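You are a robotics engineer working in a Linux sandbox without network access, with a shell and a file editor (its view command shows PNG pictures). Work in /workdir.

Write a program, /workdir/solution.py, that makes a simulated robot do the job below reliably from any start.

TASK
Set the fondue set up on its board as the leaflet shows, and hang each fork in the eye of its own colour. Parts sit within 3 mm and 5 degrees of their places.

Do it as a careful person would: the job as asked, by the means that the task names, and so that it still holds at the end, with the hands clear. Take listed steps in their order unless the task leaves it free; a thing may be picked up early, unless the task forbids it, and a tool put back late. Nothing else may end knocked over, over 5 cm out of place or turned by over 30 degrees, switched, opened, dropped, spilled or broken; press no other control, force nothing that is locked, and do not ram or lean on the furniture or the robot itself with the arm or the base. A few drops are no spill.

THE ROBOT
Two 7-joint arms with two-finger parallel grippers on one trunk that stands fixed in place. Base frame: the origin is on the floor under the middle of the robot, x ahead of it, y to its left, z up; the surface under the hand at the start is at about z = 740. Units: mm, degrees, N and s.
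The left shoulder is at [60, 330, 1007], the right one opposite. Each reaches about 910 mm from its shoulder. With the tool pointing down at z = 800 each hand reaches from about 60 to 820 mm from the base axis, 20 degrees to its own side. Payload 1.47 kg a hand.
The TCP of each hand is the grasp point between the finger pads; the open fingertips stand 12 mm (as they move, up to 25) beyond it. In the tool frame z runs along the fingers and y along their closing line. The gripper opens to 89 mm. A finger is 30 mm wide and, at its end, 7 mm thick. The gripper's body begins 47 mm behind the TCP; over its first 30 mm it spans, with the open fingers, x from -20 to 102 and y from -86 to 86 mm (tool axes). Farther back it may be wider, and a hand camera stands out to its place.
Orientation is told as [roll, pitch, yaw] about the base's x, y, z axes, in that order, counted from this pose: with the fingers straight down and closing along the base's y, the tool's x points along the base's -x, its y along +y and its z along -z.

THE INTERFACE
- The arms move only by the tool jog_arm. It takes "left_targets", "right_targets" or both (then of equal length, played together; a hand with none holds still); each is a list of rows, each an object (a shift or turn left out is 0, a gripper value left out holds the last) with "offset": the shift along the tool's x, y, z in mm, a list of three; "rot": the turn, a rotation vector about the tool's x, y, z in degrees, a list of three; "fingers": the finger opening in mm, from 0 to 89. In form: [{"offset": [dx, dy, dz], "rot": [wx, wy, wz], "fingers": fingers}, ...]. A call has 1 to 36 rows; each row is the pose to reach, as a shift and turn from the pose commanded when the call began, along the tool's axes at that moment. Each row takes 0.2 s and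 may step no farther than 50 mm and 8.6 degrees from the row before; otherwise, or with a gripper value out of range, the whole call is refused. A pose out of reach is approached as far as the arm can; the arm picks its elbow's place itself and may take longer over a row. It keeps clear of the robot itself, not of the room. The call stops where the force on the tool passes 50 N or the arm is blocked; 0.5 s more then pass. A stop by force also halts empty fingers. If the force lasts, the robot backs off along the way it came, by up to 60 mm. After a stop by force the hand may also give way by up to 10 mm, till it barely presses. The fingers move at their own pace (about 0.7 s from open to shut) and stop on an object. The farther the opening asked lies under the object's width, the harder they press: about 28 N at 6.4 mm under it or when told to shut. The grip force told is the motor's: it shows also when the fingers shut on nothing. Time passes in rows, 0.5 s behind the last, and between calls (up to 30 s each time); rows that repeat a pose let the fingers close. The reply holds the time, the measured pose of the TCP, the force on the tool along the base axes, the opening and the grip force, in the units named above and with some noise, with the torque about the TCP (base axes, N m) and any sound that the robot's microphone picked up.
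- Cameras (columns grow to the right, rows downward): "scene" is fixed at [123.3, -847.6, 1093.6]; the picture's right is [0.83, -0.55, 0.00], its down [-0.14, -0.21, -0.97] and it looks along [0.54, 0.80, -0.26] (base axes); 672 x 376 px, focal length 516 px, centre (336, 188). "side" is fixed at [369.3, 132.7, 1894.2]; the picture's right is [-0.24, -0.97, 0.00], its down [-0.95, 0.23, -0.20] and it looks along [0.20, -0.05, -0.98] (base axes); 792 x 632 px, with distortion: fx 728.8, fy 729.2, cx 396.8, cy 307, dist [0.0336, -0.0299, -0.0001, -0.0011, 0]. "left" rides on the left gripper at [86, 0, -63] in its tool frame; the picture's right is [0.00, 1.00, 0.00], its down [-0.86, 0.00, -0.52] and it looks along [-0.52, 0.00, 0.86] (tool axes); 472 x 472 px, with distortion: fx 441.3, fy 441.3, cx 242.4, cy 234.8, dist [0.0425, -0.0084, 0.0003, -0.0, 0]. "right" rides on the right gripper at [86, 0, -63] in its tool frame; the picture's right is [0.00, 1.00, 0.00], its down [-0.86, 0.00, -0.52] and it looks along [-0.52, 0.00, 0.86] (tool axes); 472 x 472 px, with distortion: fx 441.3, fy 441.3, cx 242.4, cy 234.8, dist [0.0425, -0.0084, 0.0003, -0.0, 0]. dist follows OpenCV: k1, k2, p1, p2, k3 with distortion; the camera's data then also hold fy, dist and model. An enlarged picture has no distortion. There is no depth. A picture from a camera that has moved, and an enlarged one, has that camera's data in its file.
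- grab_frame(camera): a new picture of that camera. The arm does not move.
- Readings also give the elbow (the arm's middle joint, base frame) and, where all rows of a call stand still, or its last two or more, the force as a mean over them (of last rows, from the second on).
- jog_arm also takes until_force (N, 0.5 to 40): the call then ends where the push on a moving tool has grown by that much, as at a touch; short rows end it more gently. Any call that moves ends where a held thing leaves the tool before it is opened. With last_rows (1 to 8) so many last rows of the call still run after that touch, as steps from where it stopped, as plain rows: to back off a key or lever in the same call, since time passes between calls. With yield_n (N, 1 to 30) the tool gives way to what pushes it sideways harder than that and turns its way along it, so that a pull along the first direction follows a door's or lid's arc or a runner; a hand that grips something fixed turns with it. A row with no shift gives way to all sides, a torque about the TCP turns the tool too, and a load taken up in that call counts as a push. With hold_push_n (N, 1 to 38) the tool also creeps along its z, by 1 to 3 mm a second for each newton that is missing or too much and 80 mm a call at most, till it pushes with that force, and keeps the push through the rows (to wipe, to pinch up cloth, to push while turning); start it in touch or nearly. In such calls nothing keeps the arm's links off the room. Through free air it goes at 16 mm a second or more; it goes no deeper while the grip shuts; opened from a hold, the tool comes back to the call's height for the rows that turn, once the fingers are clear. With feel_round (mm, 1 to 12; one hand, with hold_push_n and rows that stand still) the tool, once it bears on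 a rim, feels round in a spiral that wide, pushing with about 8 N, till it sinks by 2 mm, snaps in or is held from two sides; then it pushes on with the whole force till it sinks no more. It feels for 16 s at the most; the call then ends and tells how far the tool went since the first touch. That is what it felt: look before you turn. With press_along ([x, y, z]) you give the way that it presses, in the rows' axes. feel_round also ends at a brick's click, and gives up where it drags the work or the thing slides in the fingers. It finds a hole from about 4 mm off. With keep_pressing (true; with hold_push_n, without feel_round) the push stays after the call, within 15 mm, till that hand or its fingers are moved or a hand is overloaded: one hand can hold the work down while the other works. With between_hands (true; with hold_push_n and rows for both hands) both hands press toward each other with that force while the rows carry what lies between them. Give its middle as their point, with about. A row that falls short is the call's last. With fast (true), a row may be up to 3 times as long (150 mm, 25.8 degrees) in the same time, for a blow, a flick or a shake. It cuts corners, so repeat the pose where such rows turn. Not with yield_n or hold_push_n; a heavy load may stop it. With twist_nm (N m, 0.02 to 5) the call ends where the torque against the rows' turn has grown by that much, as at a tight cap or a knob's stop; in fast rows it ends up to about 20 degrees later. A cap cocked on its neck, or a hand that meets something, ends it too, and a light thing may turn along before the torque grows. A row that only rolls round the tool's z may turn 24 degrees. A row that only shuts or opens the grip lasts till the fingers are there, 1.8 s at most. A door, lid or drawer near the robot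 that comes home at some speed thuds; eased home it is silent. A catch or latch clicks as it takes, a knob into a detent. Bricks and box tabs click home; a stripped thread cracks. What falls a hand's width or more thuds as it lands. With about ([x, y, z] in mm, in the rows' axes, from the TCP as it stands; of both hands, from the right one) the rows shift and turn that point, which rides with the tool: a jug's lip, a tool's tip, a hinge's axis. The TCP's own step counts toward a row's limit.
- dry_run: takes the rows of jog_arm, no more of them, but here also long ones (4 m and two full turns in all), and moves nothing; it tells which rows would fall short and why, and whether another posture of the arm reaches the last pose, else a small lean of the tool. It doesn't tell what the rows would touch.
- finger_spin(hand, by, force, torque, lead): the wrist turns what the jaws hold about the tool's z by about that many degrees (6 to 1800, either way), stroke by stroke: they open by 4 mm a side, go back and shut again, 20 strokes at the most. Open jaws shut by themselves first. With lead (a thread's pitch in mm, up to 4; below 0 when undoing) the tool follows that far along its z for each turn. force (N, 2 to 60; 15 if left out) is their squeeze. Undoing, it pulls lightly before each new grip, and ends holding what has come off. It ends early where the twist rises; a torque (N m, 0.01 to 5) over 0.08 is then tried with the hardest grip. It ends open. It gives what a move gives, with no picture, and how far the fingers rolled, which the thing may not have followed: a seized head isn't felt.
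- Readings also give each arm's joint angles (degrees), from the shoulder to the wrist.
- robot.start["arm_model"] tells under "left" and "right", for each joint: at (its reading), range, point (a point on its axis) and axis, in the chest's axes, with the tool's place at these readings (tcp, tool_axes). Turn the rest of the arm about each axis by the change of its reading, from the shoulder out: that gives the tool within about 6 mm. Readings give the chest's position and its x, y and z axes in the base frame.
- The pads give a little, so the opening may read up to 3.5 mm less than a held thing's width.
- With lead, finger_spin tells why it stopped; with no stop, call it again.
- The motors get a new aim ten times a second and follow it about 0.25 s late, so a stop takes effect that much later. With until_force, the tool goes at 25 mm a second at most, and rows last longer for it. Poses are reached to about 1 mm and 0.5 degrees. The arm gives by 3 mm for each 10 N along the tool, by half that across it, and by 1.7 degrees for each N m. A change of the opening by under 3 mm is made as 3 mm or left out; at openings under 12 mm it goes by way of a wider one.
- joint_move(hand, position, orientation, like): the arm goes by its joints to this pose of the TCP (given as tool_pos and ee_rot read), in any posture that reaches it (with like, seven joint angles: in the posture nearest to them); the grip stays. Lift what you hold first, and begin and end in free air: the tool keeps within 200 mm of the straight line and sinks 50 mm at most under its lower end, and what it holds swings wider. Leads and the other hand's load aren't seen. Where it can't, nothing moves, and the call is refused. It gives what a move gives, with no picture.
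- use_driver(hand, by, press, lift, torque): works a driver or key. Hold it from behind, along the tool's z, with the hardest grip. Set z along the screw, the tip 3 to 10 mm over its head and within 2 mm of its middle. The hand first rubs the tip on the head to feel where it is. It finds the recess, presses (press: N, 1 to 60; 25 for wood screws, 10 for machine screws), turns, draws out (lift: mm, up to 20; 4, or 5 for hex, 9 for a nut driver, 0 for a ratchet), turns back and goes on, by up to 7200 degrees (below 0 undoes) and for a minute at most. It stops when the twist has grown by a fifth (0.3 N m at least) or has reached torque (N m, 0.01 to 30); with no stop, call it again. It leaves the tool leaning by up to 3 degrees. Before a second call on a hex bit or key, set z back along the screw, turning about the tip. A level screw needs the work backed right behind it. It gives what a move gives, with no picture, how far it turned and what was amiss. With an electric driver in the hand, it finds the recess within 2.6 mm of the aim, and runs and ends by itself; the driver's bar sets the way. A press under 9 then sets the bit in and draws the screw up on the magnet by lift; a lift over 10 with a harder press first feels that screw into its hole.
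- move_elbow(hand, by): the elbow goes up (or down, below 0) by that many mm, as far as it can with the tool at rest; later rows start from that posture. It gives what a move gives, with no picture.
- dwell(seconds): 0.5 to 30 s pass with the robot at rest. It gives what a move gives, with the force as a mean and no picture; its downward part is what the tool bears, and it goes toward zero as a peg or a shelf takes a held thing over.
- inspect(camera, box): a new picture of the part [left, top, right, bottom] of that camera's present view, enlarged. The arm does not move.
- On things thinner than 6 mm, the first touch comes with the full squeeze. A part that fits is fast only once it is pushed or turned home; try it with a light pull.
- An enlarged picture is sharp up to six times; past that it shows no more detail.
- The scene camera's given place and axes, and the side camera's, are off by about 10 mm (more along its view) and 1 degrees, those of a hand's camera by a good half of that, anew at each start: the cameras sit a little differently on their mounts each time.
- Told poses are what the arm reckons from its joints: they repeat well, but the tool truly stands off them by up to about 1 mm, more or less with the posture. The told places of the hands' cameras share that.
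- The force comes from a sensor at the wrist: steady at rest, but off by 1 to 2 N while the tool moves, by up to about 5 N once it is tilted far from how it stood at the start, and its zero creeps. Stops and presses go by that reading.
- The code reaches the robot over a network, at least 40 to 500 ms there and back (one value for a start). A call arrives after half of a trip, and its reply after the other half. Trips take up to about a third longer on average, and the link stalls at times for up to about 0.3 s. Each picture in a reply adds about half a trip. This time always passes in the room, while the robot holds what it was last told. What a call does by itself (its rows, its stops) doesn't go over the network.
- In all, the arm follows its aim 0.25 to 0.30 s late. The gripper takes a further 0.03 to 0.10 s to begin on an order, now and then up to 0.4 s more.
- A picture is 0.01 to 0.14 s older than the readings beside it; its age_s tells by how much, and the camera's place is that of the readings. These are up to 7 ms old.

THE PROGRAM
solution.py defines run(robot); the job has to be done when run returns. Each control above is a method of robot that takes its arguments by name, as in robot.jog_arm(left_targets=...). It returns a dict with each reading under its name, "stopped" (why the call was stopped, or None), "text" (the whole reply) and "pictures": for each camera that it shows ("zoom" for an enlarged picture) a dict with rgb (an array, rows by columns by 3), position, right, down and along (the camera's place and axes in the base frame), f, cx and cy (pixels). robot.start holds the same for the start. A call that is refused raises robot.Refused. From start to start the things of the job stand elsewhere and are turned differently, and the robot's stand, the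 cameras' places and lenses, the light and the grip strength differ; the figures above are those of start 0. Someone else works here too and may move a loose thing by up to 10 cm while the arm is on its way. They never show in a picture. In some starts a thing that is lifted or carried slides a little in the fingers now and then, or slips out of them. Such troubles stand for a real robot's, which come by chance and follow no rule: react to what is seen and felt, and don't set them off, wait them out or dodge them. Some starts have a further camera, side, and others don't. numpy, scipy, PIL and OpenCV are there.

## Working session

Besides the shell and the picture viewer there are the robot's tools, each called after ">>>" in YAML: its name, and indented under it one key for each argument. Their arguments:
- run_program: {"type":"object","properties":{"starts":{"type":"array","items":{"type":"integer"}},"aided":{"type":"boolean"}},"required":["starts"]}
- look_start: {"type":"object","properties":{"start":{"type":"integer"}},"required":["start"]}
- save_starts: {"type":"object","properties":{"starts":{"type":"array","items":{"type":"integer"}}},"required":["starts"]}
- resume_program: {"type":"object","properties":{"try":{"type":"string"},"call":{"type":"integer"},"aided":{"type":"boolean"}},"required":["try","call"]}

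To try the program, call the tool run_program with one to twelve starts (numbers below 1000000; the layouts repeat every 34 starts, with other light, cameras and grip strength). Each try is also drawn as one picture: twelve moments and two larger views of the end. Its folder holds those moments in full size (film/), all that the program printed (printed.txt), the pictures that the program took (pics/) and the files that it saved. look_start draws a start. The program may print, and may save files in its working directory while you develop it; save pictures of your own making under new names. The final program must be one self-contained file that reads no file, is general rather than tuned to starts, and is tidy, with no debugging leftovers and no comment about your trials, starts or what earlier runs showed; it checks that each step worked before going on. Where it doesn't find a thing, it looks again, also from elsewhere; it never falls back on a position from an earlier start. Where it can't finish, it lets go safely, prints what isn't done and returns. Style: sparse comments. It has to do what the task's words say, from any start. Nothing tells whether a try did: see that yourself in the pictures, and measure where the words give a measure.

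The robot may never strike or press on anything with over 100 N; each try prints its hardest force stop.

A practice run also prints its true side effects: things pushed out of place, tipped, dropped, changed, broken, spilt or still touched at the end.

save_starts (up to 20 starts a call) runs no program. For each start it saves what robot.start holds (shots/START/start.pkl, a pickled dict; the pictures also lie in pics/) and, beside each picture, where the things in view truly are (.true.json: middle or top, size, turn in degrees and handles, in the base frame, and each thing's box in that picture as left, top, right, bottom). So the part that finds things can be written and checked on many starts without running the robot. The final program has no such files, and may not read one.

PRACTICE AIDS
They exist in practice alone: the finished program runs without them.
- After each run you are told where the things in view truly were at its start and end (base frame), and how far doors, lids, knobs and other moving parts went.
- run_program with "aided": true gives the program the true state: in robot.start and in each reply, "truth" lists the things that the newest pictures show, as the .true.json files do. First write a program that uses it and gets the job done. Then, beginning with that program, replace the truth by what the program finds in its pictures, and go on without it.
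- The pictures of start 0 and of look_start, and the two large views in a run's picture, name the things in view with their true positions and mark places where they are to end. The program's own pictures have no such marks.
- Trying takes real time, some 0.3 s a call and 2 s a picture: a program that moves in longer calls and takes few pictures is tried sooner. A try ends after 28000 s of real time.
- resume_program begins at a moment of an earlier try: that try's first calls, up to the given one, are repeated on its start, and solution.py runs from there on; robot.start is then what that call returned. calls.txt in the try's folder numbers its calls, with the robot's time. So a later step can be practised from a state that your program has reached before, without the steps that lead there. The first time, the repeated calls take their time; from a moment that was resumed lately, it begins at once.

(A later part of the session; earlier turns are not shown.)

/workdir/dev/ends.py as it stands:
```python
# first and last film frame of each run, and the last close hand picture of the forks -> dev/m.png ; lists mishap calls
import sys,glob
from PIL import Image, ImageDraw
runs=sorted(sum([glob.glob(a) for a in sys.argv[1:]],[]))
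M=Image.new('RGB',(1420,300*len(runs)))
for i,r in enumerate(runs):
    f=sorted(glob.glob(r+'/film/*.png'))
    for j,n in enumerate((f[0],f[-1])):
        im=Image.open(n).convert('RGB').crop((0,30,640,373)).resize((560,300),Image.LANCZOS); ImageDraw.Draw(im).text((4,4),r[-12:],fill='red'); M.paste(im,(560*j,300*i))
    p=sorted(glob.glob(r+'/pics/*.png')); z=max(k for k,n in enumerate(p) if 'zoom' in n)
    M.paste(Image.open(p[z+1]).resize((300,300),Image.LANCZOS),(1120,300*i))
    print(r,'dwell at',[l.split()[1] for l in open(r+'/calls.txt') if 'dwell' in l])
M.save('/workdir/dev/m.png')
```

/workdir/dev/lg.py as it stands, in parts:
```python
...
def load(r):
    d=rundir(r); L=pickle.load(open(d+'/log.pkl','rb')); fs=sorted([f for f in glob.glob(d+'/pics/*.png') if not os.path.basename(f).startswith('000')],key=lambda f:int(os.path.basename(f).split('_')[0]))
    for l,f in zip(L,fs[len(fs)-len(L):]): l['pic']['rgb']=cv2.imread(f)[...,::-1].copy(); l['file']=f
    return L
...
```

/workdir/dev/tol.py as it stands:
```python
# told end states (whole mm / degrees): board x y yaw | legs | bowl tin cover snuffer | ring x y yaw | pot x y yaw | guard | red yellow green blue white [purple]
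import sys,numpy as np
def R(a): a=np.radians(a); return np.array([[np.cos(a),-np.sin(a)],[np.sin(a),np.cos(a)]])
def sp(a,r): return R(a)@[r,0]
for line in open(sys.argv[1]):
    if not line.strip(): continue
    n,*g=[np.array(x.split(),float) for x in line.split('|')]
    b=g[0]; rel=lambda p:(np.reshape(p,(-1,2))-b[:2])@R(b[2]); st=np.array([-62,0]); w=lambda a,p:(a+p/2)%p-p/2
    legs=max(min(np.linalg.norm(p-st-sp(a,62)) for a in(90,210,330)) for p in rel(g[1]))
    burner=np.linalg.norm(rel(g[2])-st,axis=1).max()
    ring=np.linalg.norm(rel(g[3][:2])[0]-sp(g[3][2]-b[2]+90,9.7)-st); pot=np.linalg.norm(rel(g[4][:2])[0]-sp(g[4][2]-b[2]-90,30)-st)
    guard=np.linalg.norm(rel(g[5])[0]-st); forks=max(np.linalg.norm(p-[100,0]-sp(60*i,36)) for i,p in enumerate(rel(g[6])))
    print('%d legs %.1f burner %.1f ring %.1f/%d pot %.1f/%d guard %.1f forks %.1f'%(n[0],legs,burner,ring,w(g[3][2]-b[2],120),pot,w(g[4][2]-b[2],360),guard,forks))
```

View /workdir/dev/m.png

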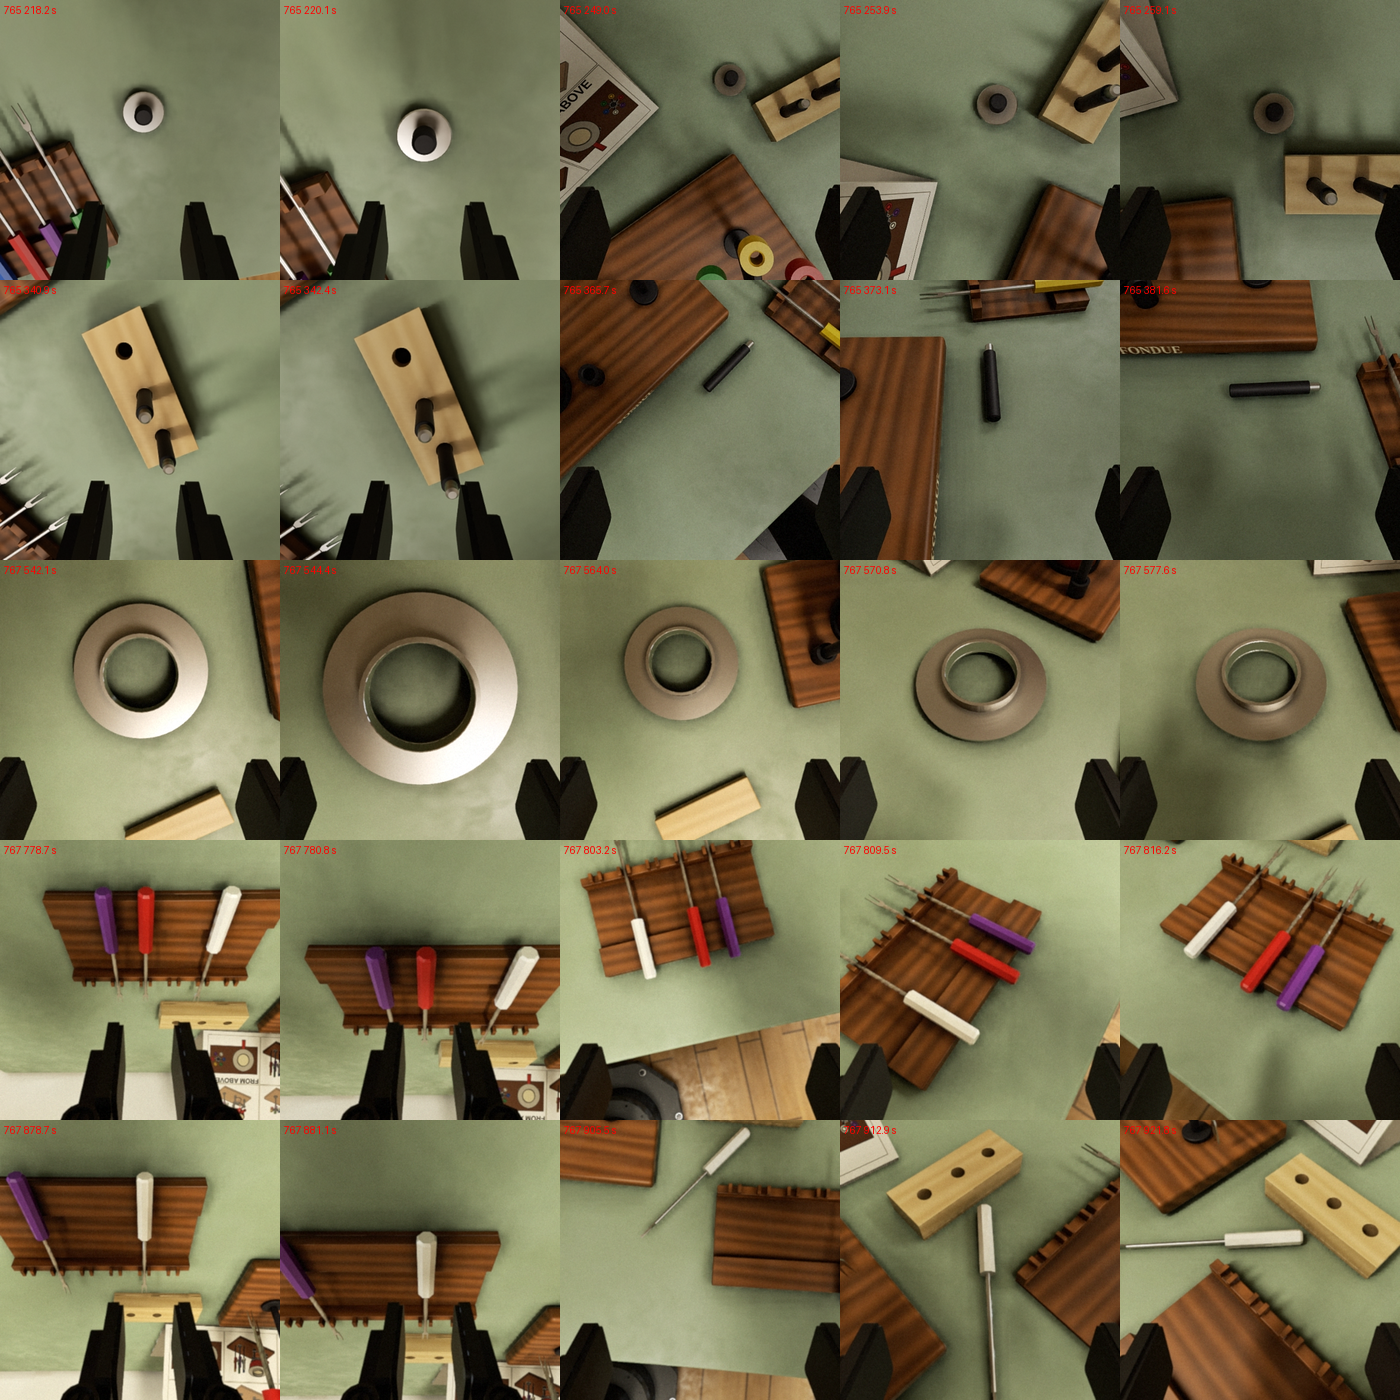

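```bash
cd /workdir; cat dev/mis.py; cat dev/span.py; ls runs/053_start761; cat > dev/end12.txt <<'E'
761|660 -50 -90|722 12 629 66 629 -42|659 12 661 11 660 11 661 12|670 12 -90|628 11 -90|660 11|660 -186 691 -168 692 -131 660 -113 629 -131
762|635 48 -92|699 108 608 165 604 58|637 110 638 109 638 109 638 110|647 110 -92|605 110 -92|638 109|631 -87 662 -71 664 -34 633 -17 602 -33
763|716 -54 -91|779 7 687 62 685 -44|717 7 717 7 717 7 717 8|727 8 -91|685 9 -91|718 8|713 -190 744 -172 745 -136 715 -118 683 -135
764|642 -5 -91|704 56 613 112 611 4|644 56 643 57 643 57 643 57|653 57 -91|611 56 -91|643 56|639 -142 671 -124 671 -87 641 -69 610 -86
765|579 37 -90|641 100 547 153 548 45|578 99 579 99 579 100 579 100|589 99 -90|549 98 -89|579 100|581 -98 612 -82 612 -44 580 -26 549 -45
766|663 -6 -91|725 55 633 110 631 3|663 56 664 56 663 56 663 56|673 56 -91|633 55 -90|664 55|660 -142 691 -124 693 -88 662 -70 630 -87
767|681 -61 -90|743 1 651 55 650 -52|681 1 682 1 682 1 682 1|691 1 -90|651 2 -90|682 1|683 -196 713 -178 714 -142 683 -124 650 -142
768|630 43 -87|689 108 593 157 599 50|627 104 628 105 628 105 627 105|637 106 -87|596 103 -87|627 105|638 -93 668 -73 666 -37 635 -20 604 -41
769|525 -57 -85|582 10 485 56 494 -51|520 5 521 4 521 4 521 5|530 6 -85|489 1 -85|521 4|537 -193 566 -172 563 -136 529 -120 501 -141
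770|714 43 93|745 36 750 -71 655 -22|717 -19 717 -19 717 -19 718 -19|722 -27 -147|747 -19 93|717 -20|707 178 678 159 680 122 711 106 742 126
E
python dev/tol.py dev/end12.txt
```

```text
# for each dwell (mishap in a carry): the two pictures before and the two after -> dev/m.png
import sys,glob
from PIL import Image, ImageDraw
rows=[]
for r in sorted(sum([glob.glob(a) for a in sys.argv[1:]],[])):
    L=[l.split() for l in open(r+'/calls.txt')]
    P=[p for p in sorted(glob.glob(r+'/pics/*.png'),key=lambda p:int(p.split('/')[-1].split('_')[0])) if not p.split('/')[-1].startswith('000')]
    G=[i for i,l in enumerate(L) if l[3] in('grab_frame','inspect')]
    assert len(G)==len(P),(len(G),len(P))
    for i,l in enumerate(L):
        if l[3]=='dwell':
            k=sum(g<i for g in G)
            print(r[-3:],' '.join(x[1]+':'+x[3][:4] for x in L[G[k-1]:G[k]+1]))
            rows.append([(P[j],r[-3:]+' '+L[G[j]][1]+' s') for j in (k-2,k-1,k,k+1,k+2) if j<len(P)])
M=Image.new('RGB',(1400,280*max(1,len(rows))))
for i,row in enumerate(rows):
    for j,(p,t) in enumerate(row):
        im=Image.open(p).convert('RGB').resize((280,280),Image.LANCZOS); ImageDraw.Draw(im).text((4,4),t,fill='red'); M.paste(im,(280*j,280*i))
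M.save('/workdir/dev/m.png')
# pictures of a run between two times -> dev/m.png
import sys,glob
from PIL import Image, ImageDraw
r,t0,t1=sys.argv[1],float(sys.argv[2]),float(sys.argv[3])
S=int(sys.argv[4]) if len(sys.argv)>4 else 230
L=[l.split() for l in open(r+'/calls.txt')]
P=[p for p in sorted(glob.glob(r+'/pics/*.png'),key=lambda p:int(p.split('/')[-1].split('_')[0])) if not p.split('/')[-1].startswith('000')]
G=[i for i,l in enumerate(L) if l[3] in('grab_frame','inspect')]
G=G[-len(P):]
sel=[(P[j],L[g][0]+': '+L[g][1]+' s') for j,g in enumerate(G) if t0<=float(L[g][1])<=t1]
C=1400//S
M=Image.new('RGB',(C*S,S*((len(sel)+C-1)//C)))
for i,(p,t) in enumerate(sel):
    im=Image.open(p).convert('RGB').resize((S,S),Image.LANCZOS); ImageDraw.Draw(im).text((4,4),t+' '+p.split('/')[-1],fill='yellow'); M.paste(im,(S*(i%C),S*(i//C)))
M.save('/workdir/dev/m.png'); print(len(sel))
calls.txt
film
film.png
pics
printed.txt
solution.py
761 legs 0.3 burner 1.4 ring 0.3/0 pot 2.2/0 guard 1.0 forks 1.3
762 legs 0.7 burner 1.3 ring 0.4/0 pot 2.4/0 guard 1.3 forks 1.3
763 legs 1.2 burner 1.0 ring 0.3/0 pot 2.1/0 guard 0.9 forks 1.2
764 legs 1.1 burner 1.4 ring 0.3/0 pot 2.6/0 guard 1.0 forks 1.2
765 legs 1.0 burner 1.0 ring 0.3/0 pot 0.5/1 guard 1.0 forks 2.2
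766 legs 1.2 burner 1.1 ring 0.8/0 pot 1.5/1 guard 1.0 forks 1.2
767 legs 1.0 burner 1.0 ring 0.3/0 pot 1.0/0 guard 1.0 forks 2.2
768 legs 0.5 burner 1.2 ring 0.8/0 pot 0.9/0 guard 0.3 forks 1.9
769 legs 1.1 burner 1.6 ring 0.8/0 pot 1.4/0 guard 1.6 forks 1.7
770 legs 1.0 burner 0.8 ring 0.5/0 pot 1.7/0 guard 1.1 forks 1.9
```

```bash
cd /workdir; python dev/tol.py dev/end11.txt; python dev/ends.py 'runs/053_start76[1-5]' >/dev/null; cp dev/m.png dev/m1.png; python dev/ends.py 'runs/053_start76[6-9]' 'runs/053_start770' > /dev/null; grep -n "POT" src/d_shapes.py | head; python - <<'E'
import json,glob
for f in sorted(glob.glob('/workdir/shots/0/pics/*.true.json'))[:1]:
    for t in json.load(open(f)):
        if 'pot' in t['name'] or 'ring' in t['name'] or 'guard' in t['name']: print(t)
E
```

```text
639 legs 0.7 burner 1.2 ring 0.4/0 pot 1.5/0 guard 2.1 forks 1.9
640 legs 1.3 burner 1.9 ring 1.3/-1 pot 1.5/1 guard 1.9 forks 1.2
641 legs 0.3 burner 1.0 ring 0.3/0 pot 1.0/0 guard 0.0 forks 1.4
642 legs 0.7 burner 1.0 ring 1.0/0 pot 1.0/0 guard 1.0 forks 1.5
643 legs 1.5 burner 0.3 ring 0.7/0 pot 0.8/1 guard 1.2 forks 1.5
644 legs 1.0 burner 1.0 ring 0.7/0 pot 2.1/1 guard 1.0 forks 1.3
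645 legs 0.5 burner 1.2 ring 0.2/0 pot 1.0/1 guard 1.2 forks 1.8
646 legs 1.1 burner 0.9 ring 0.8/0 pot 0.2/1 guard 1.2 forks 1.3
749 legs 1.6 burner 1.3 ring 0.9/1 pot 2.2/1 guard 1.0 forks 2.2
750 legs 1.0 burner 1.5 ring 0.7/0 pot 0.2/1 guard 1.5 forks 2.9
751 legs 0.8 burner 1.3 ring 0.4/0 pot 2.4/0 guard 0.2 forks 1.6
752 legs 0.9 burner 1.4 ring 0.9/0 pot 1.9/0 guard 0.1 forks 1.4
84:POT = Shape(
91:POT_BODY = replace(POT, walls=[], paint=POT.paint[:1])Traceback (most recent call last):
  File "<stdin>", line 4, in <module>
TypeError: string indices must be integers, not 'str'
```

View /workdir/dev/m1.png

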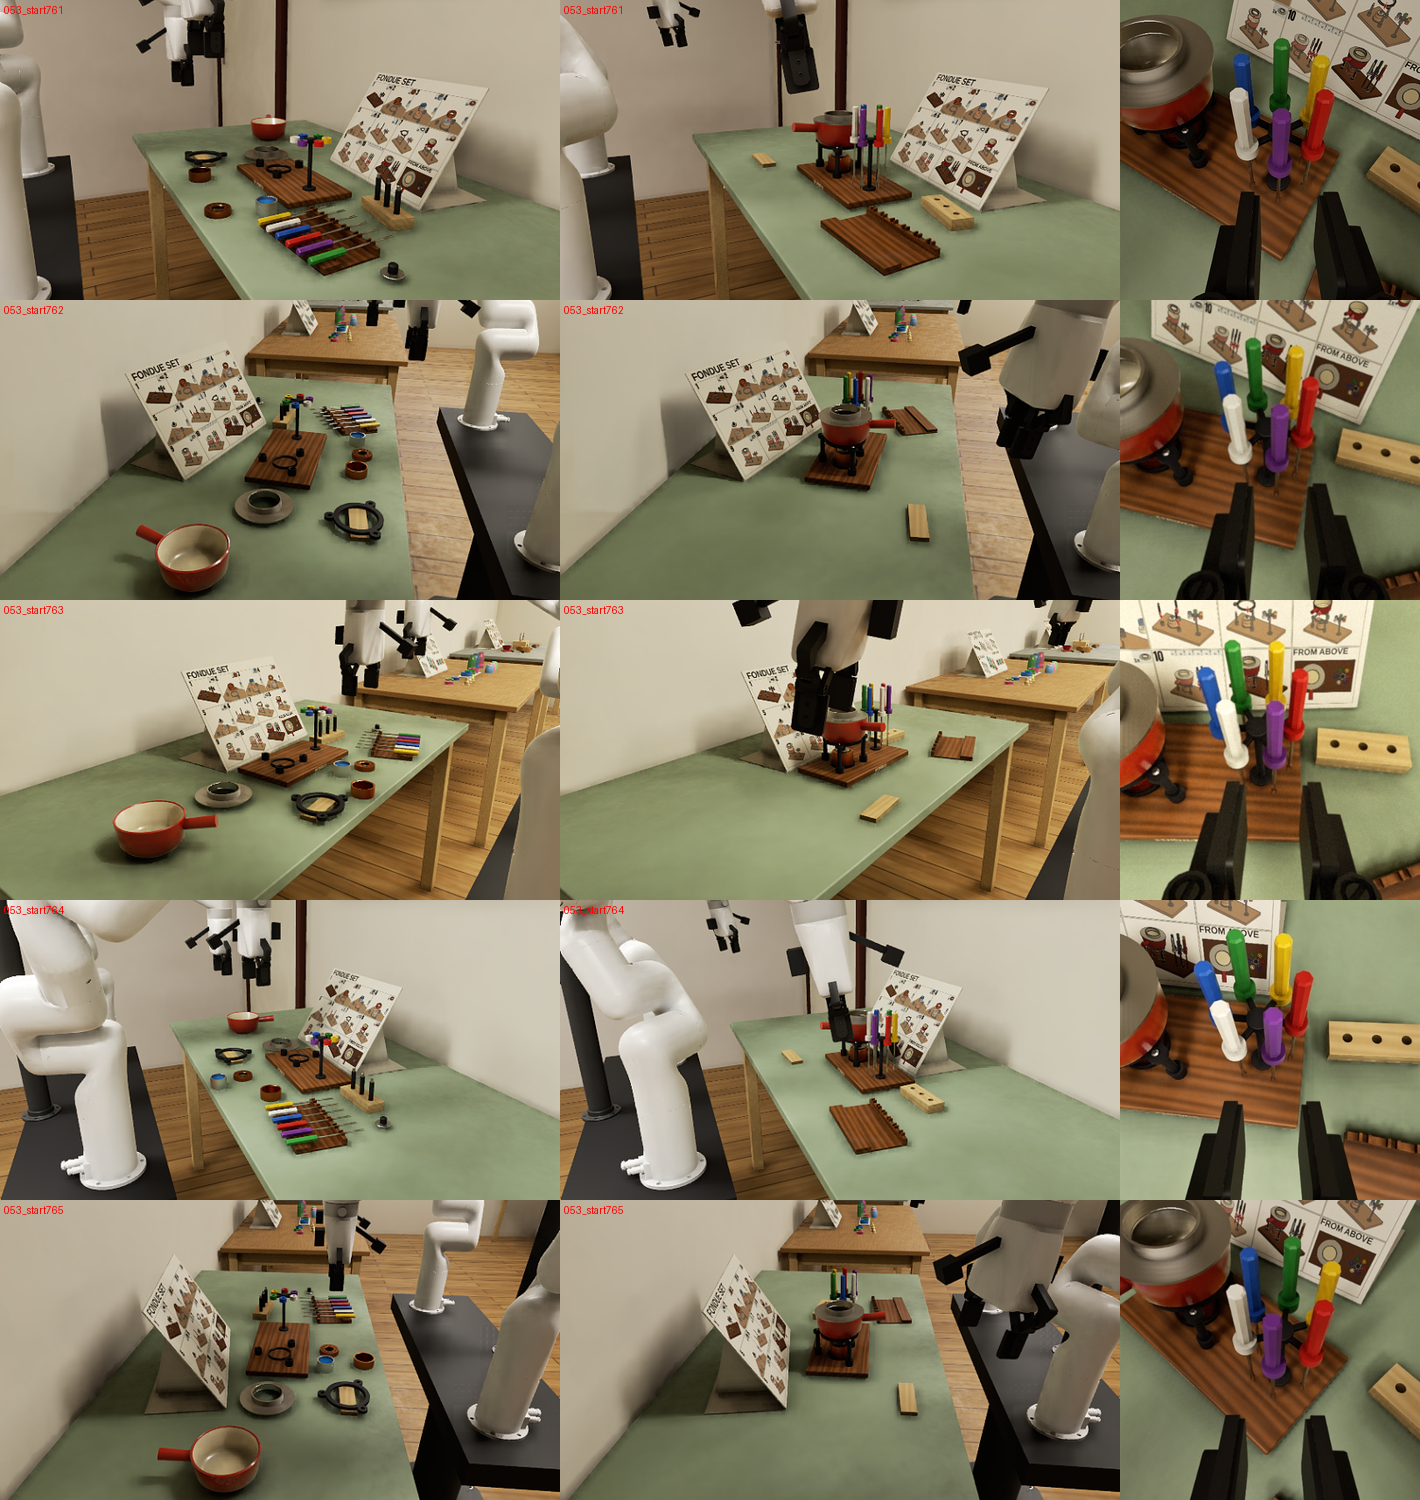

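View /workdir/dev/m.png

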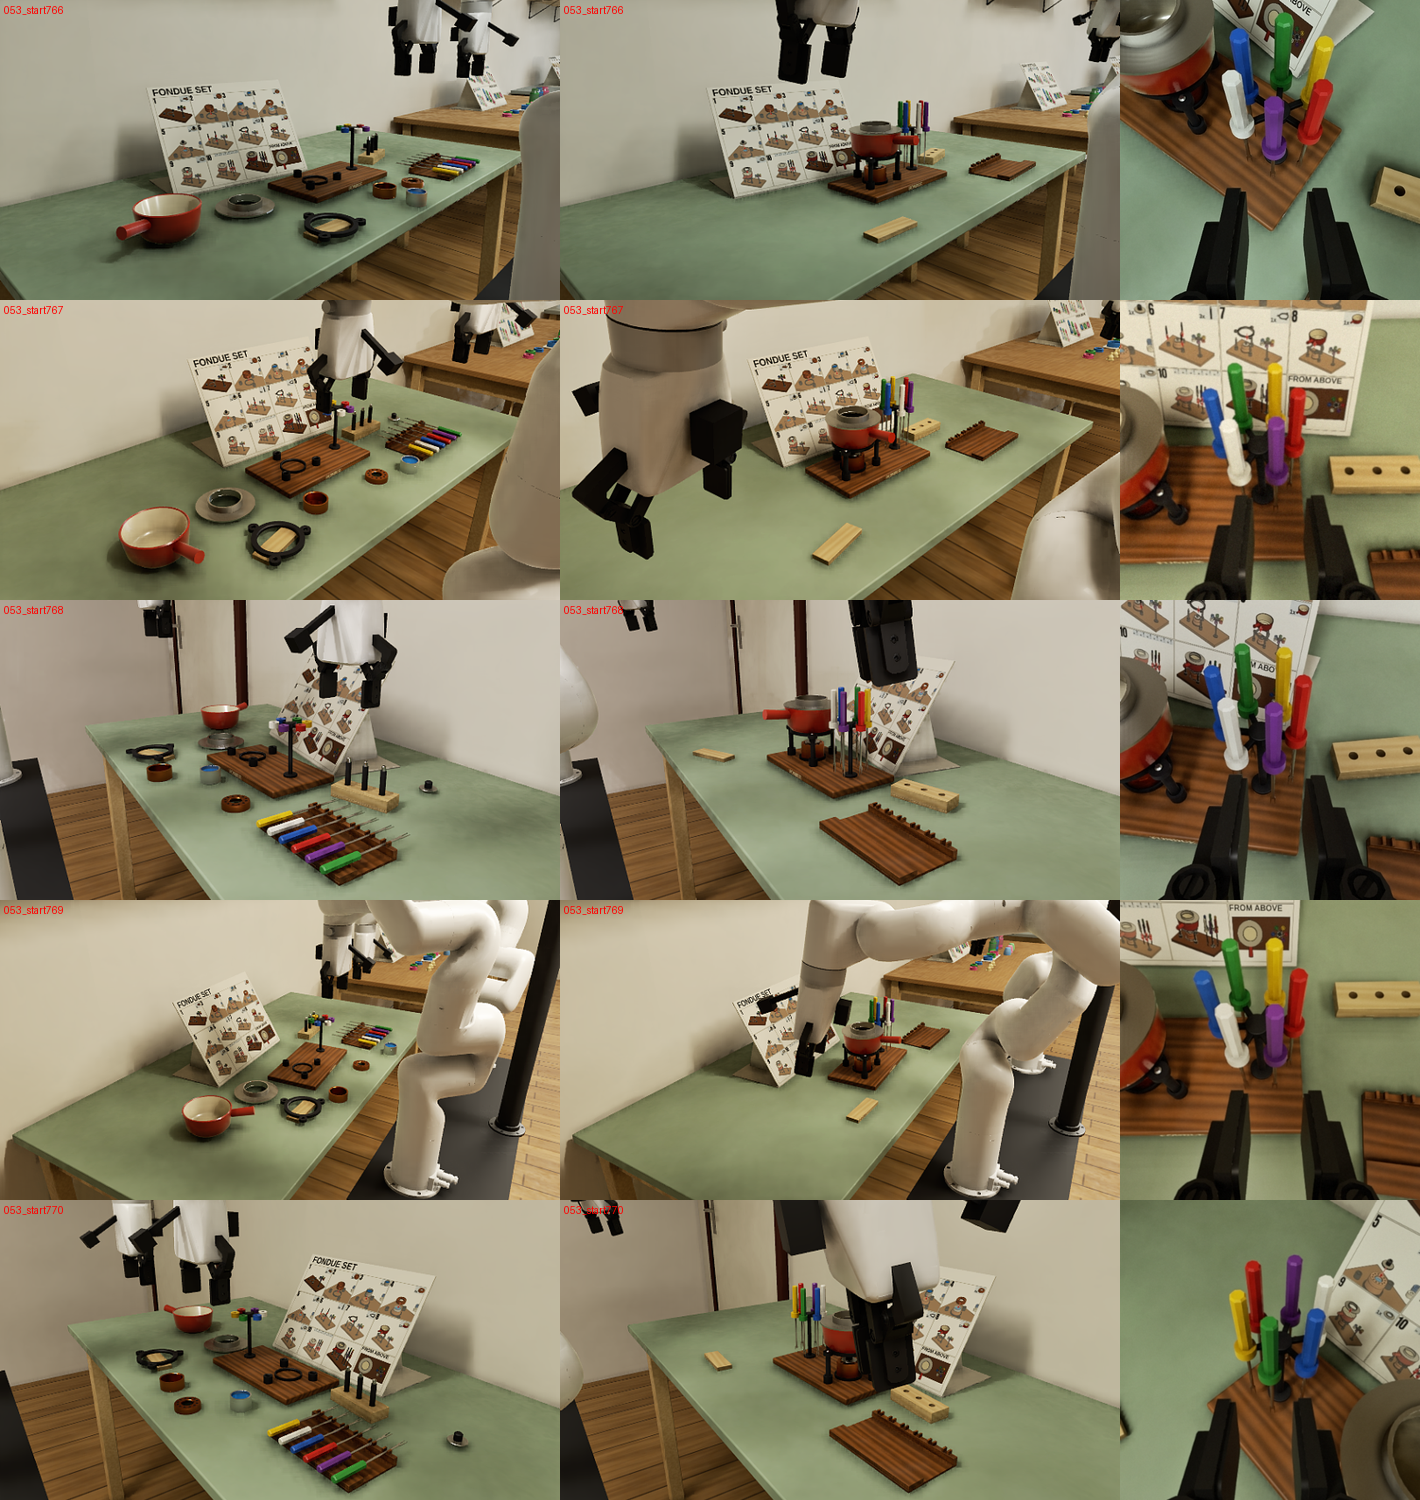

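```bash
cd /workdir; python - <<'E'
import json,glob
f=sorted(glob.glob('/workdir/shots/0/pics/*.true.json'))[0]
d=json.load(open(f)); print(type(d), list(d)[:10])
for k,v in d.items():
    if isinstance(v,list):
        for t in v:
            if isinstance(t,dict) and any(w in t.get('name','') for w in('pot','ring','guard')): print(t)
E
sed -n 60,126p src/d_shapes.py; grep -l "witness moved" runs/*/out.txt | tail -30; grep -h "found pot" runs/04[0-9]*/out.txt | tail -40
```

```text
<class 'dict'> ['time_s', 'things']
{'name': 'stove ring', 'centre': [484.0, 261.0, 756.0], 'size': [130.0, 127.0, 8.0], 'yaw': -94.0, 'tilt': 0, 'foot_top_z': [752.0, 760.0], 'box': [302, 152, 441, 269]}
{'name': 'fondue pot', 'centre': [589.0, 451.0, 775.0], 'size': [132.0, 192.0, 69.0], 'yaw': -74.0, 'tilt': 0, 'foot_top_z': [740.0, 809.0], 'box': [466, 294, 487, 380]}
{'name': 'splash guard', 'centre': [694.0, 250.0, 753.0], 'size': [136.0, 136.0, 26.0], 'yaw': -104.0, 'tilt': 0, 'foot_top_z': [740.0, 766.0], 'box': [273, 317, 384, 398]}
    rims=[(2.5, 80), (4, 78.3), (4, 70), (5.8, 70), (5.9, 1.2)], tubes=[(0, 5.8, 0, 70), (0, 3.9, 70, 78.3)],
    walls=[upright(5.9, 3, 69), upright(4, 71, 78)], paint=[("dark", np.vstack([discs(z, 4.7) for z in (15, 40, 66)]))])
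LEG_LYING = replace(LEG, reach=60, paint=[
    ("dark", segment((0, 0, 30), (0, 0, 40), 3)), ("dark", segment((0, 0, 0), (0, 0, 68), 8)),
    ("not dark", np.vstack([segment((0, y, -10), (0, y, 80), 5) for y in (14, -14)] + [(0, 0, -9), (0, 0, 86)]))])
PIN = Shape(rims=[(2.5, 80)], walls=[upright(4, 71, 78)])
LEG_IN_BLOCK = Shape(
    rims=[(4, 78.3), (5.8, 70), (6.1, 20)], tubes=LEG.tubes, walls=[upright(5.9, 22, 69)],
    paint=[("dark", discs(45, 3)), ("dark", discs(27, 3)), ("not dark", discs(80, 1, count=4)),
           ("not dark", discs(45, 13, count=12)), ("pale", discs(21, 15, count=12))])
RING = Shape(
    rims=[(54, 8), (54, 0), (43.9, 8), (42, 6), (42, 0)]
    + [(radius, z, *at) for at in LUGS for radius in (11.5, 4.9) for z in (0, 8)],
    tubes=[(44, 53.8, 0, 8.4), (42.2, 53.8, -0.4, 6.2)] + [(5.1, 11.3, -0.4, 8.4, *at) for at in LUGS],
    paint=[("dark", discs(8, 48, count=16)), ("dark", np.vstack([discs(8, 8, count=5, at=at) for at in LUGS])),
           ("not dark", discs(6, 30, 64, count=12))],
    reach=62, period=120, contrast=0.9)
SLAT_TOP = np.vstack([segment((-60, y, 12), (60, y, 12), 12) for y in (13, -13)])
SLAT = Shape(  # the ring is laid out on it
    lines=polygon([(60, 19, 12), (60, -19, 12), (-60, -19, 12), (-60, 19, 12)]),
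    paint=[("pale", SLAT_TOP), ("not table", SLAT_TOP), ("not pale", SLAT_TOP * (1.25, 2, 1)),
           ("not pale", np.array([(x, y, 12) for x in (66, -66) for y in (10, 0, -10)]))],
    reach=60)
HANDLE = np.linspace((10.25, 70, 0, 50.2), (11.55, 124, 0, 56.8), 10)  # (radius, x, y, z) along the pot's handle
POT = Shape(
    rims=[(66.1, 66), (61.7, 65.5), (60, 19.5)],
    tubes=[(0, 59.3, 21, 65.5), (61.9, 65, 62, 66)] + [(0, r - 1.5, z - 6, z + 8, x, 0) for r, x, _, z in HANDLE[:-1]],
    walls=[((a[0] + b[0]) / 2, a[1:], b[1:]) for a, b in zip(HANDLE[::3], HANDLE[3::3])],
    paint=[("not table", np.vstack([discs(66, 45), discs(66, 64, count=24)])), ("table", discs(40, 88, count=12)),
           ("red", np.vstack([HANDLE[1:-1, 1:] + (0, y, 4) for y in (4, -4)]))],
    reach=100)
POT_BODY = replace(POT, walls=[], paint=POT.paint[:1])
GUARD = Shape(
    rims=[(68.1, 11.2), (39.5, 26), (36, 26)], tubes=[(36.3, 39.3, 10, 26), (36.3, 67.8, 10, 12)],
    paint=[("not table", discs(12, 46, 62)), ("table", discs(2, 78, count=12)), ("not wood", discs(12, 54))])


def octagon(width, z):
    return circle(width / 2 / np.cos(np.pi / 8), z, 8)


# A fork's frame lies in the middle of its handle; z points to the handle's end, the tines stand apart along y.
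FORK_END = Shape(lines=polygon(octagon(10.25, 35)) + polygon(octagon(13.1, 33)))
FORK_BODY = Shape(
    lines=polygon(octagon(13.1, -33)) + list(zip(octagon(13.1, 33), octagon(13.1, -33)))
    + [((0, side * 3.3, -129), (0, side * 3, -150)) for side in (1, -1)],
    tubes=[(0, 6.6, -33.3, 33.3), (0, 5.2, -35, 35), (0, 7.4, 32.4, 34)], walls=[upright(1.8, -124, -35)])


def fork_shape(colour):
    return Shape(
        lines=FORK_END.lines + FORK_BODY.lines, tubes=FORK_BODY.tubes[:2], walls=FORK_BODY.walls,
        paint=[(colour, segment((0, 0, -7), (0, 0, 7), 3)), (colour, segment((0, 0, -34), (0, 0, 34), 6)),
               (f"not {colour}", np.vstack([segment((0, y, -36), (0, y, 36), 4) for y in (14, -14)]))],
        reach=70)


# The rack under one fork, as (ends, radius, height): its plate, the bar under the handle, the comb.
RACK_PARTS = [([(0, 0, 10), (0, 0, -90)], 22, 6), ([(0, 8, 1), (0, -8, 1)], 16, 14.5),
              ([(0, 16, -93), (0, -16, -93)], 6, 23)]
SHAFT = Shape(walls=[upright(1.8, -110, -37)])
LEAFLET_LEAN = np.tan(np.radians(30))
LEAFLET = Shape(paint=[
    ("table", segment((-14, -200, 0), (-14, 200, 0), 16)),
    ("paper", segment((5, -205, 7), (5, 205, 7), 16)),
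    ("paper", np.vstack([segment((0, y, 0), (100 * LEAFLET_LEAN, y, 100), 5) for y in (204, -204)])),
    ("table", np.vstack([segment((-10, y, 0), (30, y, 0), 4) for y in (235, -235)]))])
runs/031_start109/out.txt
runs/031_start110/out.txt
runs/031_start111/out.txt
runs/032_start112/out.txt
runs/032_start113/out.txt
runs/032_start114/out.txt
runs/032_start115/out.txt
runs/032_start116/out.txt
runs/032_start117/out.txt
runs/033_start113/out.txt
runs/033_start118/out.txt
runs/033_start119/out.txt
runs/033_start120/out.txt
runs/033_start121/out.txt
runs/033_start122/out.txt
runs/033_start123/out.txt
runs/033_start124/out.txt
runs/034_start125/out.txt
runs/034_start126/out.txt
runs/034_start127/out.txt
runs/034_start128/out.txt
runs/034_start130/out.txt
runs/034_start131/out.txt
runs/034_start132/out.txt
runs/040_start133/out.txt
runs/040_start136/out.txt
runs/040_start137/out.txt
runs/046_start527/out.txt
runs/046_start532/out.txt
runs/046_start638/out.txt
[198 376s]   found pot loose rel [  32.6 -374.1  -90. ] lean 0.0 yaw -127.6 err[-0.   0.3 -0. ] 
[232 446s]   found pot sits rel [1.2 1.3 0. ] lean 0.0 yaw 0.2 err[ 0.1 -0.8  1. ] 
[230 435s]   found pot sits rel [-0.2 -0.9 -0. ] lean 0.0 yaw 0.6 err[-0.4  1.1  1. ] 
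[228 413s]   found pot sits rel [0.7 0.4 0. ] lean 0.0 yaw 0.8 err[ 1.4  0.7 -0. ] 
[398 734s]   found pot loose rel [1.  0.5 0. ] lean 0.0 yaw 0.4 err[-0.4  0.3  1. ] 
[429 794s]   found pot loose rel [ 1.   0.7 -0. ] lean 0.0 yaw 0.9 err[-0.4  0.1  1. ] 
[461 856s]   found pot loose rel [ 0.4  0.8 -0. ] lean 0.0 yaw -0.8 err[-0.9 -0.5  1. ] 
[493 924s]   found pot sits rel [ 0.4 -0.4 -0. ] lean 0.0 yaw -0.9 err[-0.9 -0.3  1. ] 
[538 992s]   found pot loose rel [ 0.1 -1.8 -0. ] lean 0.0 yaw -0.8 err[0.  0.7 1. ] 
[570 1053s]   found pot loose rel [-0.9 -2.6 -0. ] lean 0.0 yaw 3.4 err[-1.1 -0.1  1. ] 
[604 1122s]   found pot loose rel [ 1.  -0.5 -0. ] lean 0.0 yaw 0.8 err[-0.2 -0.9  1. ] 
[634 1188s]   found pot sits rel [-0.3  1.  -0. ] lean 0.0 yaw 1.3 err[0.4 0.5 1. ] 
[440 702s]   found pot loose rel [ 1.1  0.2 -0. ] lean 0.0 yaw 0.9 err[ 0.7 -0.5  1. ] 
[472 755s]   found pot loose rel [ 0.6 -0.1 -0. ] lean 0.0 yaw 0.3 err[ 0.2 -0.7  1. ] 
[509 816s]   found pot loose rel [-0.3 -0.4 -0. ] lean 0.0 yaw -0.8 err[0.1 0.2 1. ] 
[545 879s]   found pot sits rel [ 1.   0.6 -0. ] lean 0.0 yaw 0.6 err[-0.2 -0.4  1. ] 
```

```bash
cd /workdir; cat dev/end11.txt dev/end12.txt > /tmp/e.txt; python - <<'E'
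import numpy as np
def R(a): a=np.radians(a); return np.array([[np.cos(a),-np.sin(a)],[np.sin(a),np.cos(a)]])
def sp(a,r): return R(a)@[r,0]
P=[];G=[];Rg=[];B=[]
for line in open('/tmp/e.txt'):
    if not line.strip(): continue
    n,*g=[np.array(x.split(),float) for x in line.split('|')]
    b=g[0]; rel=lambda p:(np.reshape(p,(-1,2))-b[:2])@R(b[2]); st=np.array([-62,0])
    ring=rel(g[3][:2])[0]-sp(g[3][2]-b[2]+90,9.7)-st; pot=rel(g[4][:2])[0]-sp(g[4][2]-b[2]-90,30)-st
    guard=rel(g[5])[0]-st
    print(int(n[0]),'pot',pot.round(1),'ring',ring.round(1),'guard',guard.round(1),'pot-ring',(pot-ring).round(1),'guard-pot',(guard-pot).round(1))
    P.append(pot);G.append(guard);Rg.append(ring);B.append(rel(g[2])-st)
for n,a in(('pot',P),('guard',G),('ring',Rg),('burner',B)): print(n,np.mean(a,0).round(2),np.std(a,0).round(2))
E
grep -h "found pot sits\|witness moved" runs/03[1-4]*/out.txt | cut -c1-190 | tail -60
```

```text
639 pot [ 1.5 -0.2] ring [0.4 0.1] guard [1.9 0.9] pot-ring [ 1.1 -0.3] guard-pot [0.4 1.1]
640 pot [ 1.  -1.1] ring [-0.4  1.2] guard [-0.   1.9] pot-ring [ 1.4 -2.3] guard-pot [-1.1  3. ]
641 pot [1. 0.] ring [0.  0.3] guard [0. 0.] pot-ring [ 1.  -0.3] guard-pot [-1.  0.]
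642 pot [ 0. -1.] ring [-1.   0.3] guard [0. 1.] pot-ring [ 1.  -1.3] guard-pot [0. 2.]
643 pot [-0.2 -0.8] ring [-0.6 -0.4] guard [-0.   1.2] pot-ring [ 0.4 -0.4] guard-pot [0.2 2.1]
644 pot [ 0.5 -2. ] ring [ 0.  -0.7] guard [1. 0.] pot-ring [ 0.5 -1.3] guard-pot [0.5 2. ]
645 pot [ 1.  -0.2] ring [-0.2  0. ] guard [0.9 0.8] pot-ring [ 1.2 -0.2] guard-pot [-0.1  1. ]
646 pot [-0.2  0.2] ring [-0.5  0.6] guard [ 0.9 -0.8] pot-ring [ 0.4 -0.4] guard-pot [ 1. -1.]
749 pot [ 0.6 -2.2] ring [-0.2 -0.9] guard [ 1.  -0.1] pot-ring [ 0.7 -1.3] guard-pot [0.4 2. ]
750 pot [-0.2  0.2] ring [-0.6 -0.4] guard [1.  1.2] pot-ring [0.4 0.6] guard-pot [1.1 1. ]
751 pot [ 1.1 -2.1] ring [-0.4  0.1] guard [-0.  -0.2] pot-ring [ 1.5 -2.3] guard-pot [-1.1  2. ]
752 pot [ 1.5 -1.1] ring [0.8 0.2] guard [-0.  -0.1] pot-ring [ 0.7 -1.3] guard-pot [-1.5  1. ]
761 pot [ 1. -2.] ring [0.  0.3] guard [1. 0.] pot-ring [ 1.  -2.3] guard-pot [0. 2.]
762 pot [ 1.1 -2.1] ring [-0.4  0.1] guard [0.9 0.9] pot-ring [ 1.5 -2.3] guard-pot [-0.2  3. ]
763 pot [-0.4 -2.1] ring [-0.2  0.2] guard [-0.   0.9] pot-ring [-0.3 -2.3] guard-pot [0.4 3. ]
764 pot [ 1.6 -2.1] ring [-0.2  0.2] guard [ 1.  -0.1] pot-ring [ 1.7 -2.3] guard-pot [-0.6  2. ]
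765 pot [ 0.5 -0. ] ring [0.  0.3] guard [-1.  0.] pot-ring [ 0.5 -0.3] guard-pot [-1.5  0. ]
766 pot [ 1.  -1.1] ring [-0.2 -0.8] guard [ 1.  -0.1] pot-ring [ 1.2 -0.3] guard-pot [-0.  1.]
767 pot [-1.  0.] ring [0.  0.3] guard [0. 1.] pot-ring [-1.  -0.3] guard-pot [1. 1.]
768 pot [ 0.3 -0.8] ring [-0.5  0.6] guard [-0.1  0.2] pot-ring [ 0.9 -1.4] guard-pot [-0.4  1.1]
769 pot [ 1.1 -0.8] ring [-0.3  0.8] guard [0.9 1.3] pot-ring [ 1.4 -1.6] guard-pot [-0.2  2.1]
770 pot [-1.6  0.3] ring [0.1 0.5] guard [-1.1  0.3] pot-ring [-1.7 -0.2] guard-pot [0.6 0. ]
pot [ 0.5  -0.95] [0.82 0.88]
guard [0.41 0.47] [0.71 0.65]
ring [-0.2   0.14] [0.37 0.5 ]
[396 634s]   witness moved [-0.9 -0.1 -0.7 -0.1  0.3 -1.1] err rel board [ 0.5 -0.5 -0. ] tilt 0/0.4 yaw 0.1 0.65/1.00
[407 659s]   found pot sits rel [ 0.1  0.7 -0. ] lean 0.0 yaw 0.1 err[ 2.1 -0.3  1. ] 
[273 571s]   witness moved [-0.2 -0.2 -1.1 -0.5 -0.7  1. ] err rel board [ 1.1 -0.4 -0.3] tilt 1/1.0 yaw 0.2 0.55/1.00
[284 596s]   found pot sits rel [ 1.5  1.4 -0. ] lean 0.0 yaw 1.5 err[-0.3  0.6  1. ] 
[300 642s]   witness moved [-1.3 -2.4  3.   0.7  0.6 -0.1] err rel board [ 1.2 -0.6  0.6] tilt 3/3.6 yaw 0.3 0.67/1.00
[312 669s]   found pot sits rel [0.5 0.6 0. ] lean 0.0 yaw 0.8 err[0.7 0.  1. ] 
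[250 456s]   witness moved [-2.2 -0.1 -1.2  0.  -0.9 -1.1] err rel board [ 0.9 -1.3  0.3] tilt 1/0.9 yaw 0.4 0.64/1.00
[262 478s]   found pot sits rel [ 1.2  0.3 -0. ] lean 0.0 yaw 0.9 err[-0.5  0.1  1. ] 
[242 416s]   witness moved [-1.4 -1.3  0.5 -0.1  0.5 -1.4] err rel board [ 1.  -1.2 -0.2] tilt 1/0.7 yaw 0.4 0.54/1.00
[262 440s]   found pot sits rel [ 1.5  0.7 -0. ] lean 0.0 yaw 1.4 err[-0.2  1.2 -0. ] 
[246 504s]   witness moved [-0.4 -0.2 -1.3 -0.1  0.7 -0.7] err rel board [ 0.6 -1.8  0. ] tilt 1/0.8 yaw 0.6 0.53/1.00
[268 537s]   found pot sits rel [-0.3 -0.4  0. ] lean 0.0 yaw 0.4 err[0.1 1.6 1. ] 
[270 455s]   witness moved [-2.5  0.1  1.7  0.1 -0.4  0.8] err rel board [ 0.4 -1.6  0.8] tilt 1/0.6 yaw 0.5 0.57/1.00
[296 482s]   found pot sits rel [ 1.5  0.2 -0. ] lean 0.0 yaw 0.6 err[-0.1  0.4  1. ] 
[312 608s]   witness moved [-1.4 -0.2 -1.3  0.7  0.5 -1.1] err rel board [ 0.8 -1.7 -0.2] tilt 1/0.6 yaw 0.6 0.52/1.00
[323 632s]   found pot sits rel [-0.2  1.  -0. ] lean 0.0 yaw 0.7 err[ 0.5 -0.1 -0. ] 
[241 425s]   witness moved [-1.7 -0.8 -1.7  0.2  0.5 -1. ] err rel board [ 1.5 -0.9  0.9] tilt 0/0.5 yaw 0.2 0.65/1.00
[253 450s]   found pot sits rel [1.1 0.3 0. ] lean 0.0 yaw 0.7 err[-0.1 -0.3  1. ] 
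[270 470s]   witness moved [-0.8  0.6 -1.6  0.8  0.3 -1.8] err rel board [ 1.  -1.1  0.2] tilt 0/0.9 yaw 1.1 0.67/1.00
[282 493s]   found pot sits rel [ 0.1 -0.9  0. ] lean 0.0 yaw 1.7 err[-0.1  0.3 -0. ] 
[239 418s]   witness moved [-0.1 -1.3  0.5 -0.7  0.4  0.1] err rel board [ 0.7  0.3 -1.1] tilt 1/0.9 yaw -0.1 0.64/1.00
[251 438s]   found pot sits rel [-0.   1.1  0. ] lean 0.0 yaw 0.6 err[ 0.  -1.2  1. ] 
[260 514s]   witness moved [-2.4 -0.3  1.7  1.7  1.2 -0.5] err rel board [ 0.7 -0.8 -0.6] tilt 2/1.7 yaw 0.8 0.64/1.00
[272 538s]   found pot sits rel [1. 0. 0.] lean 0.0 yaw 0.9 err[ 0.3  0.8 -0. ] 
[265 520s]   witness moved [-2.  -0.2 -1.3  0.8  0.6 -1.1] err rel board [ 0.9 -1.9  0.5] tilt 1/0.7 yaw 0.6 0.52/1.00
[276 544s]   found pot sits rel [ 1.4  1.8 -0. ] lean 0.0 yaw 0.8 err[ 0.1 -0.9  1. ] 
[307 614s]   witness moved [-0.2  0.1 -1.4  0.2  0.4 -1.5] err rel board [ 1.5 -0.9  0.1] tilt 1/0.7 yaw 0.4 0.57/1.00
[330 648s]   found pot sits rel [ 0.3  0.1 -0. ] lean 0.0 yaw 0.9 err[-0.4  0.2 -0. ] 
[265 508s]   witness moved [-1.1  0.2  0.3  0.3 -1.   0.2] err rel board [ 0.9 -1.6  1.1] tilt 1/1.1 yaw 1.0 0.60/1.00
[276 531s]   found pot sits rel [ 1.4  1.4 -0. ] lean 0.0 yaw 0.7 err[ 0.6 -0.3  1. ] 
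[237 488s]   witness moved [-1.3 -1.2  1.5  0.9  0.9 -2.1] err rel board [ 0.9 -0.6  1. ] tilt 1/1.5 yaw 0.7 0.67/1.00
[249 514s]   found pot sits rel [ 0.6  1.4 -0. ] lean 0.0 yaw 0.7 err[ 0.3 -1.9 -0. ] 
[284 483s]   witness moved [-1.8  0.7 -2.1  1.  -0.3 -1.4] err rel board [ 0.3 -1.   0.6] tilt 1/1.1 yaw -0.1 0.64/1.00
[306 510s]   found pot sits rel [ 0.9  0.4 -0. ] lean 0.0 yaw 0.7 err[-0.2 -0.4  1. ] 
[241 467s]   witness moved [-0.7  0.4 -0.5  1.1 -0.1 -0.4] err rel board [ 0.9 -0.4  0.1] tilt 1/0.5 yaw 0.3 0.60/1.00
[264 497s]   found pot sits rel [ 1.   0.3 -0. ] lean 0.0 yaw 0.5 err[ 0.3 -0.4  1. ] 
[237 449s]   witness moved [-1.6  0.7 -1.8  1.1 -0.2 -0.9] err rel board [ 0.  -0.6  1.2] tilt 1/1.0 yaw 0.2 0.67/1.00
[257 476s]   found pot sits rel [1.6 0.3 0. ] lean 0.0 yaw 0.7 err[-0.2 -0.8  0. ] 
[250 539s]   witness moved [-5.7 -3.1 -6.8 -3.5  4.5 -0.3] err rel board [-1.3  0.4 -0.2] tilt 6/5.5 yaw 0.0 0.55/1.00
[262 564s]   found pot sits rel [ 0.3 -2.4  0. ] lean 0.0 yaw -0.4 err[0.8 0.6 0. ] 
[274 538s]   witness moved [-2.  -0.1 -0.1  0.9 -0.1 -0.8] err rel board [ 0.6 -1.   1.2] tilt 1/1.0 yaw 0.8 0.63/1.00
[285 561s]   found pot sits rel [1.5 0.3 0. ] lean 0.0 yaw 0.6 err[ 1.1 -0.2  0. ] 
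[239 432s]   witness moved [-1.7 -0.8 -1.7  0.7  0.3 -1.4] err rel board [ 1.2 -1.4  2.2] tilt 0/1.0 yaw 1.3 0.67/1.00
[250 455s]   found pot sits rel [ 1.8  0.9 -0. ] lean 0.0 yaw 1.5 err[ 0.4 -0.7  1. ] 
[247 478s]   witness moved [-1.4 -0.3 -0.5  1.3  0.1 -0.8] err rel board [ 1.2 -1.2  1.6] tilt 1/1.1 yaw 0.9 0.69/1.00
[258 502s]   found pot sits rel [ 0.8  0.2 -0. ] lean 0.0 yaw 0.7 err[0.4 0.6 1. ] 
[243 429s]   witness moved [-0.9 -0.4  0.2  0.7 -0.6 -0.9] err rel board [ 1.1 -1.2  0.7] tilt 1/0.8 yaw 0.0 0.62/1.00
[255 451s]   found pot sits rel [-0.2  0.  -0. ] lean 0.0 yaw 0.3 err[1.3 0.1 0. ] 
[269 520s]   found pot sits rel [-0.9  2.1 -0. ] lean 0.0 yaw -0.7 err[ 1.3 -1.4 -0. ] 
[242 431s]   witness moved [-2.3 -0.3 -1.1 -0.4  0.2 -0.9] err rel board [-0.3 -1.8  0.4] tilt 0/0.4 yaw -0.1 0.55/1.00
[254 452s]   found pot sits rel [ 2.3 -0.8 -0. ] lean 0.0 yaw 1.0 err[ 0.6  0.6 -0. ] 
[251 471s]   witness moved [-0.3 -0.6  0.7  0.5 -1.  -2.3] err rel board [ 1.1 -1.1 -0.1] tilt 1/0.8 yaw 0.2 0.62/1.00
[270 498s]   found pot sits rel [-0.2 -0.7  0. ] lean 0.0 yaw 0.8 err[0.6 0.2 1. ] 
[242 434s]   witness moved [-1.2 -0.  -1.  -0.3 -0.1  0.7] err rel board [ 0.3 -1.4  1.1] tilt 0/0.5 yaw 0.6 0.62/1.00
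[253 454s]   found pot sits rel [ 0.9  0.  -0. ] lean 0.0 yaw 0.9 err[ 0.4 -0.  -0. ] Traceback (most recent call last):
  File "<stdin>", line 13, in <module>
    return _methods._mean(a, axis=axis, dtype=dtype,
           ~~~~~~~~~~~~~~^^^^^^^^^^^^^^^^^^^^^^^^^^^
                          out=out, **kwargs)
                          ^^^^^^^^^^^^^^^^^^
    arr = asanyarray(a)
ValueError: setting an array element with a sequence. The requested array has an inhomogeneous shape after 1 dimensions. The detected shape was (22,) + inhomogeneous part.
```

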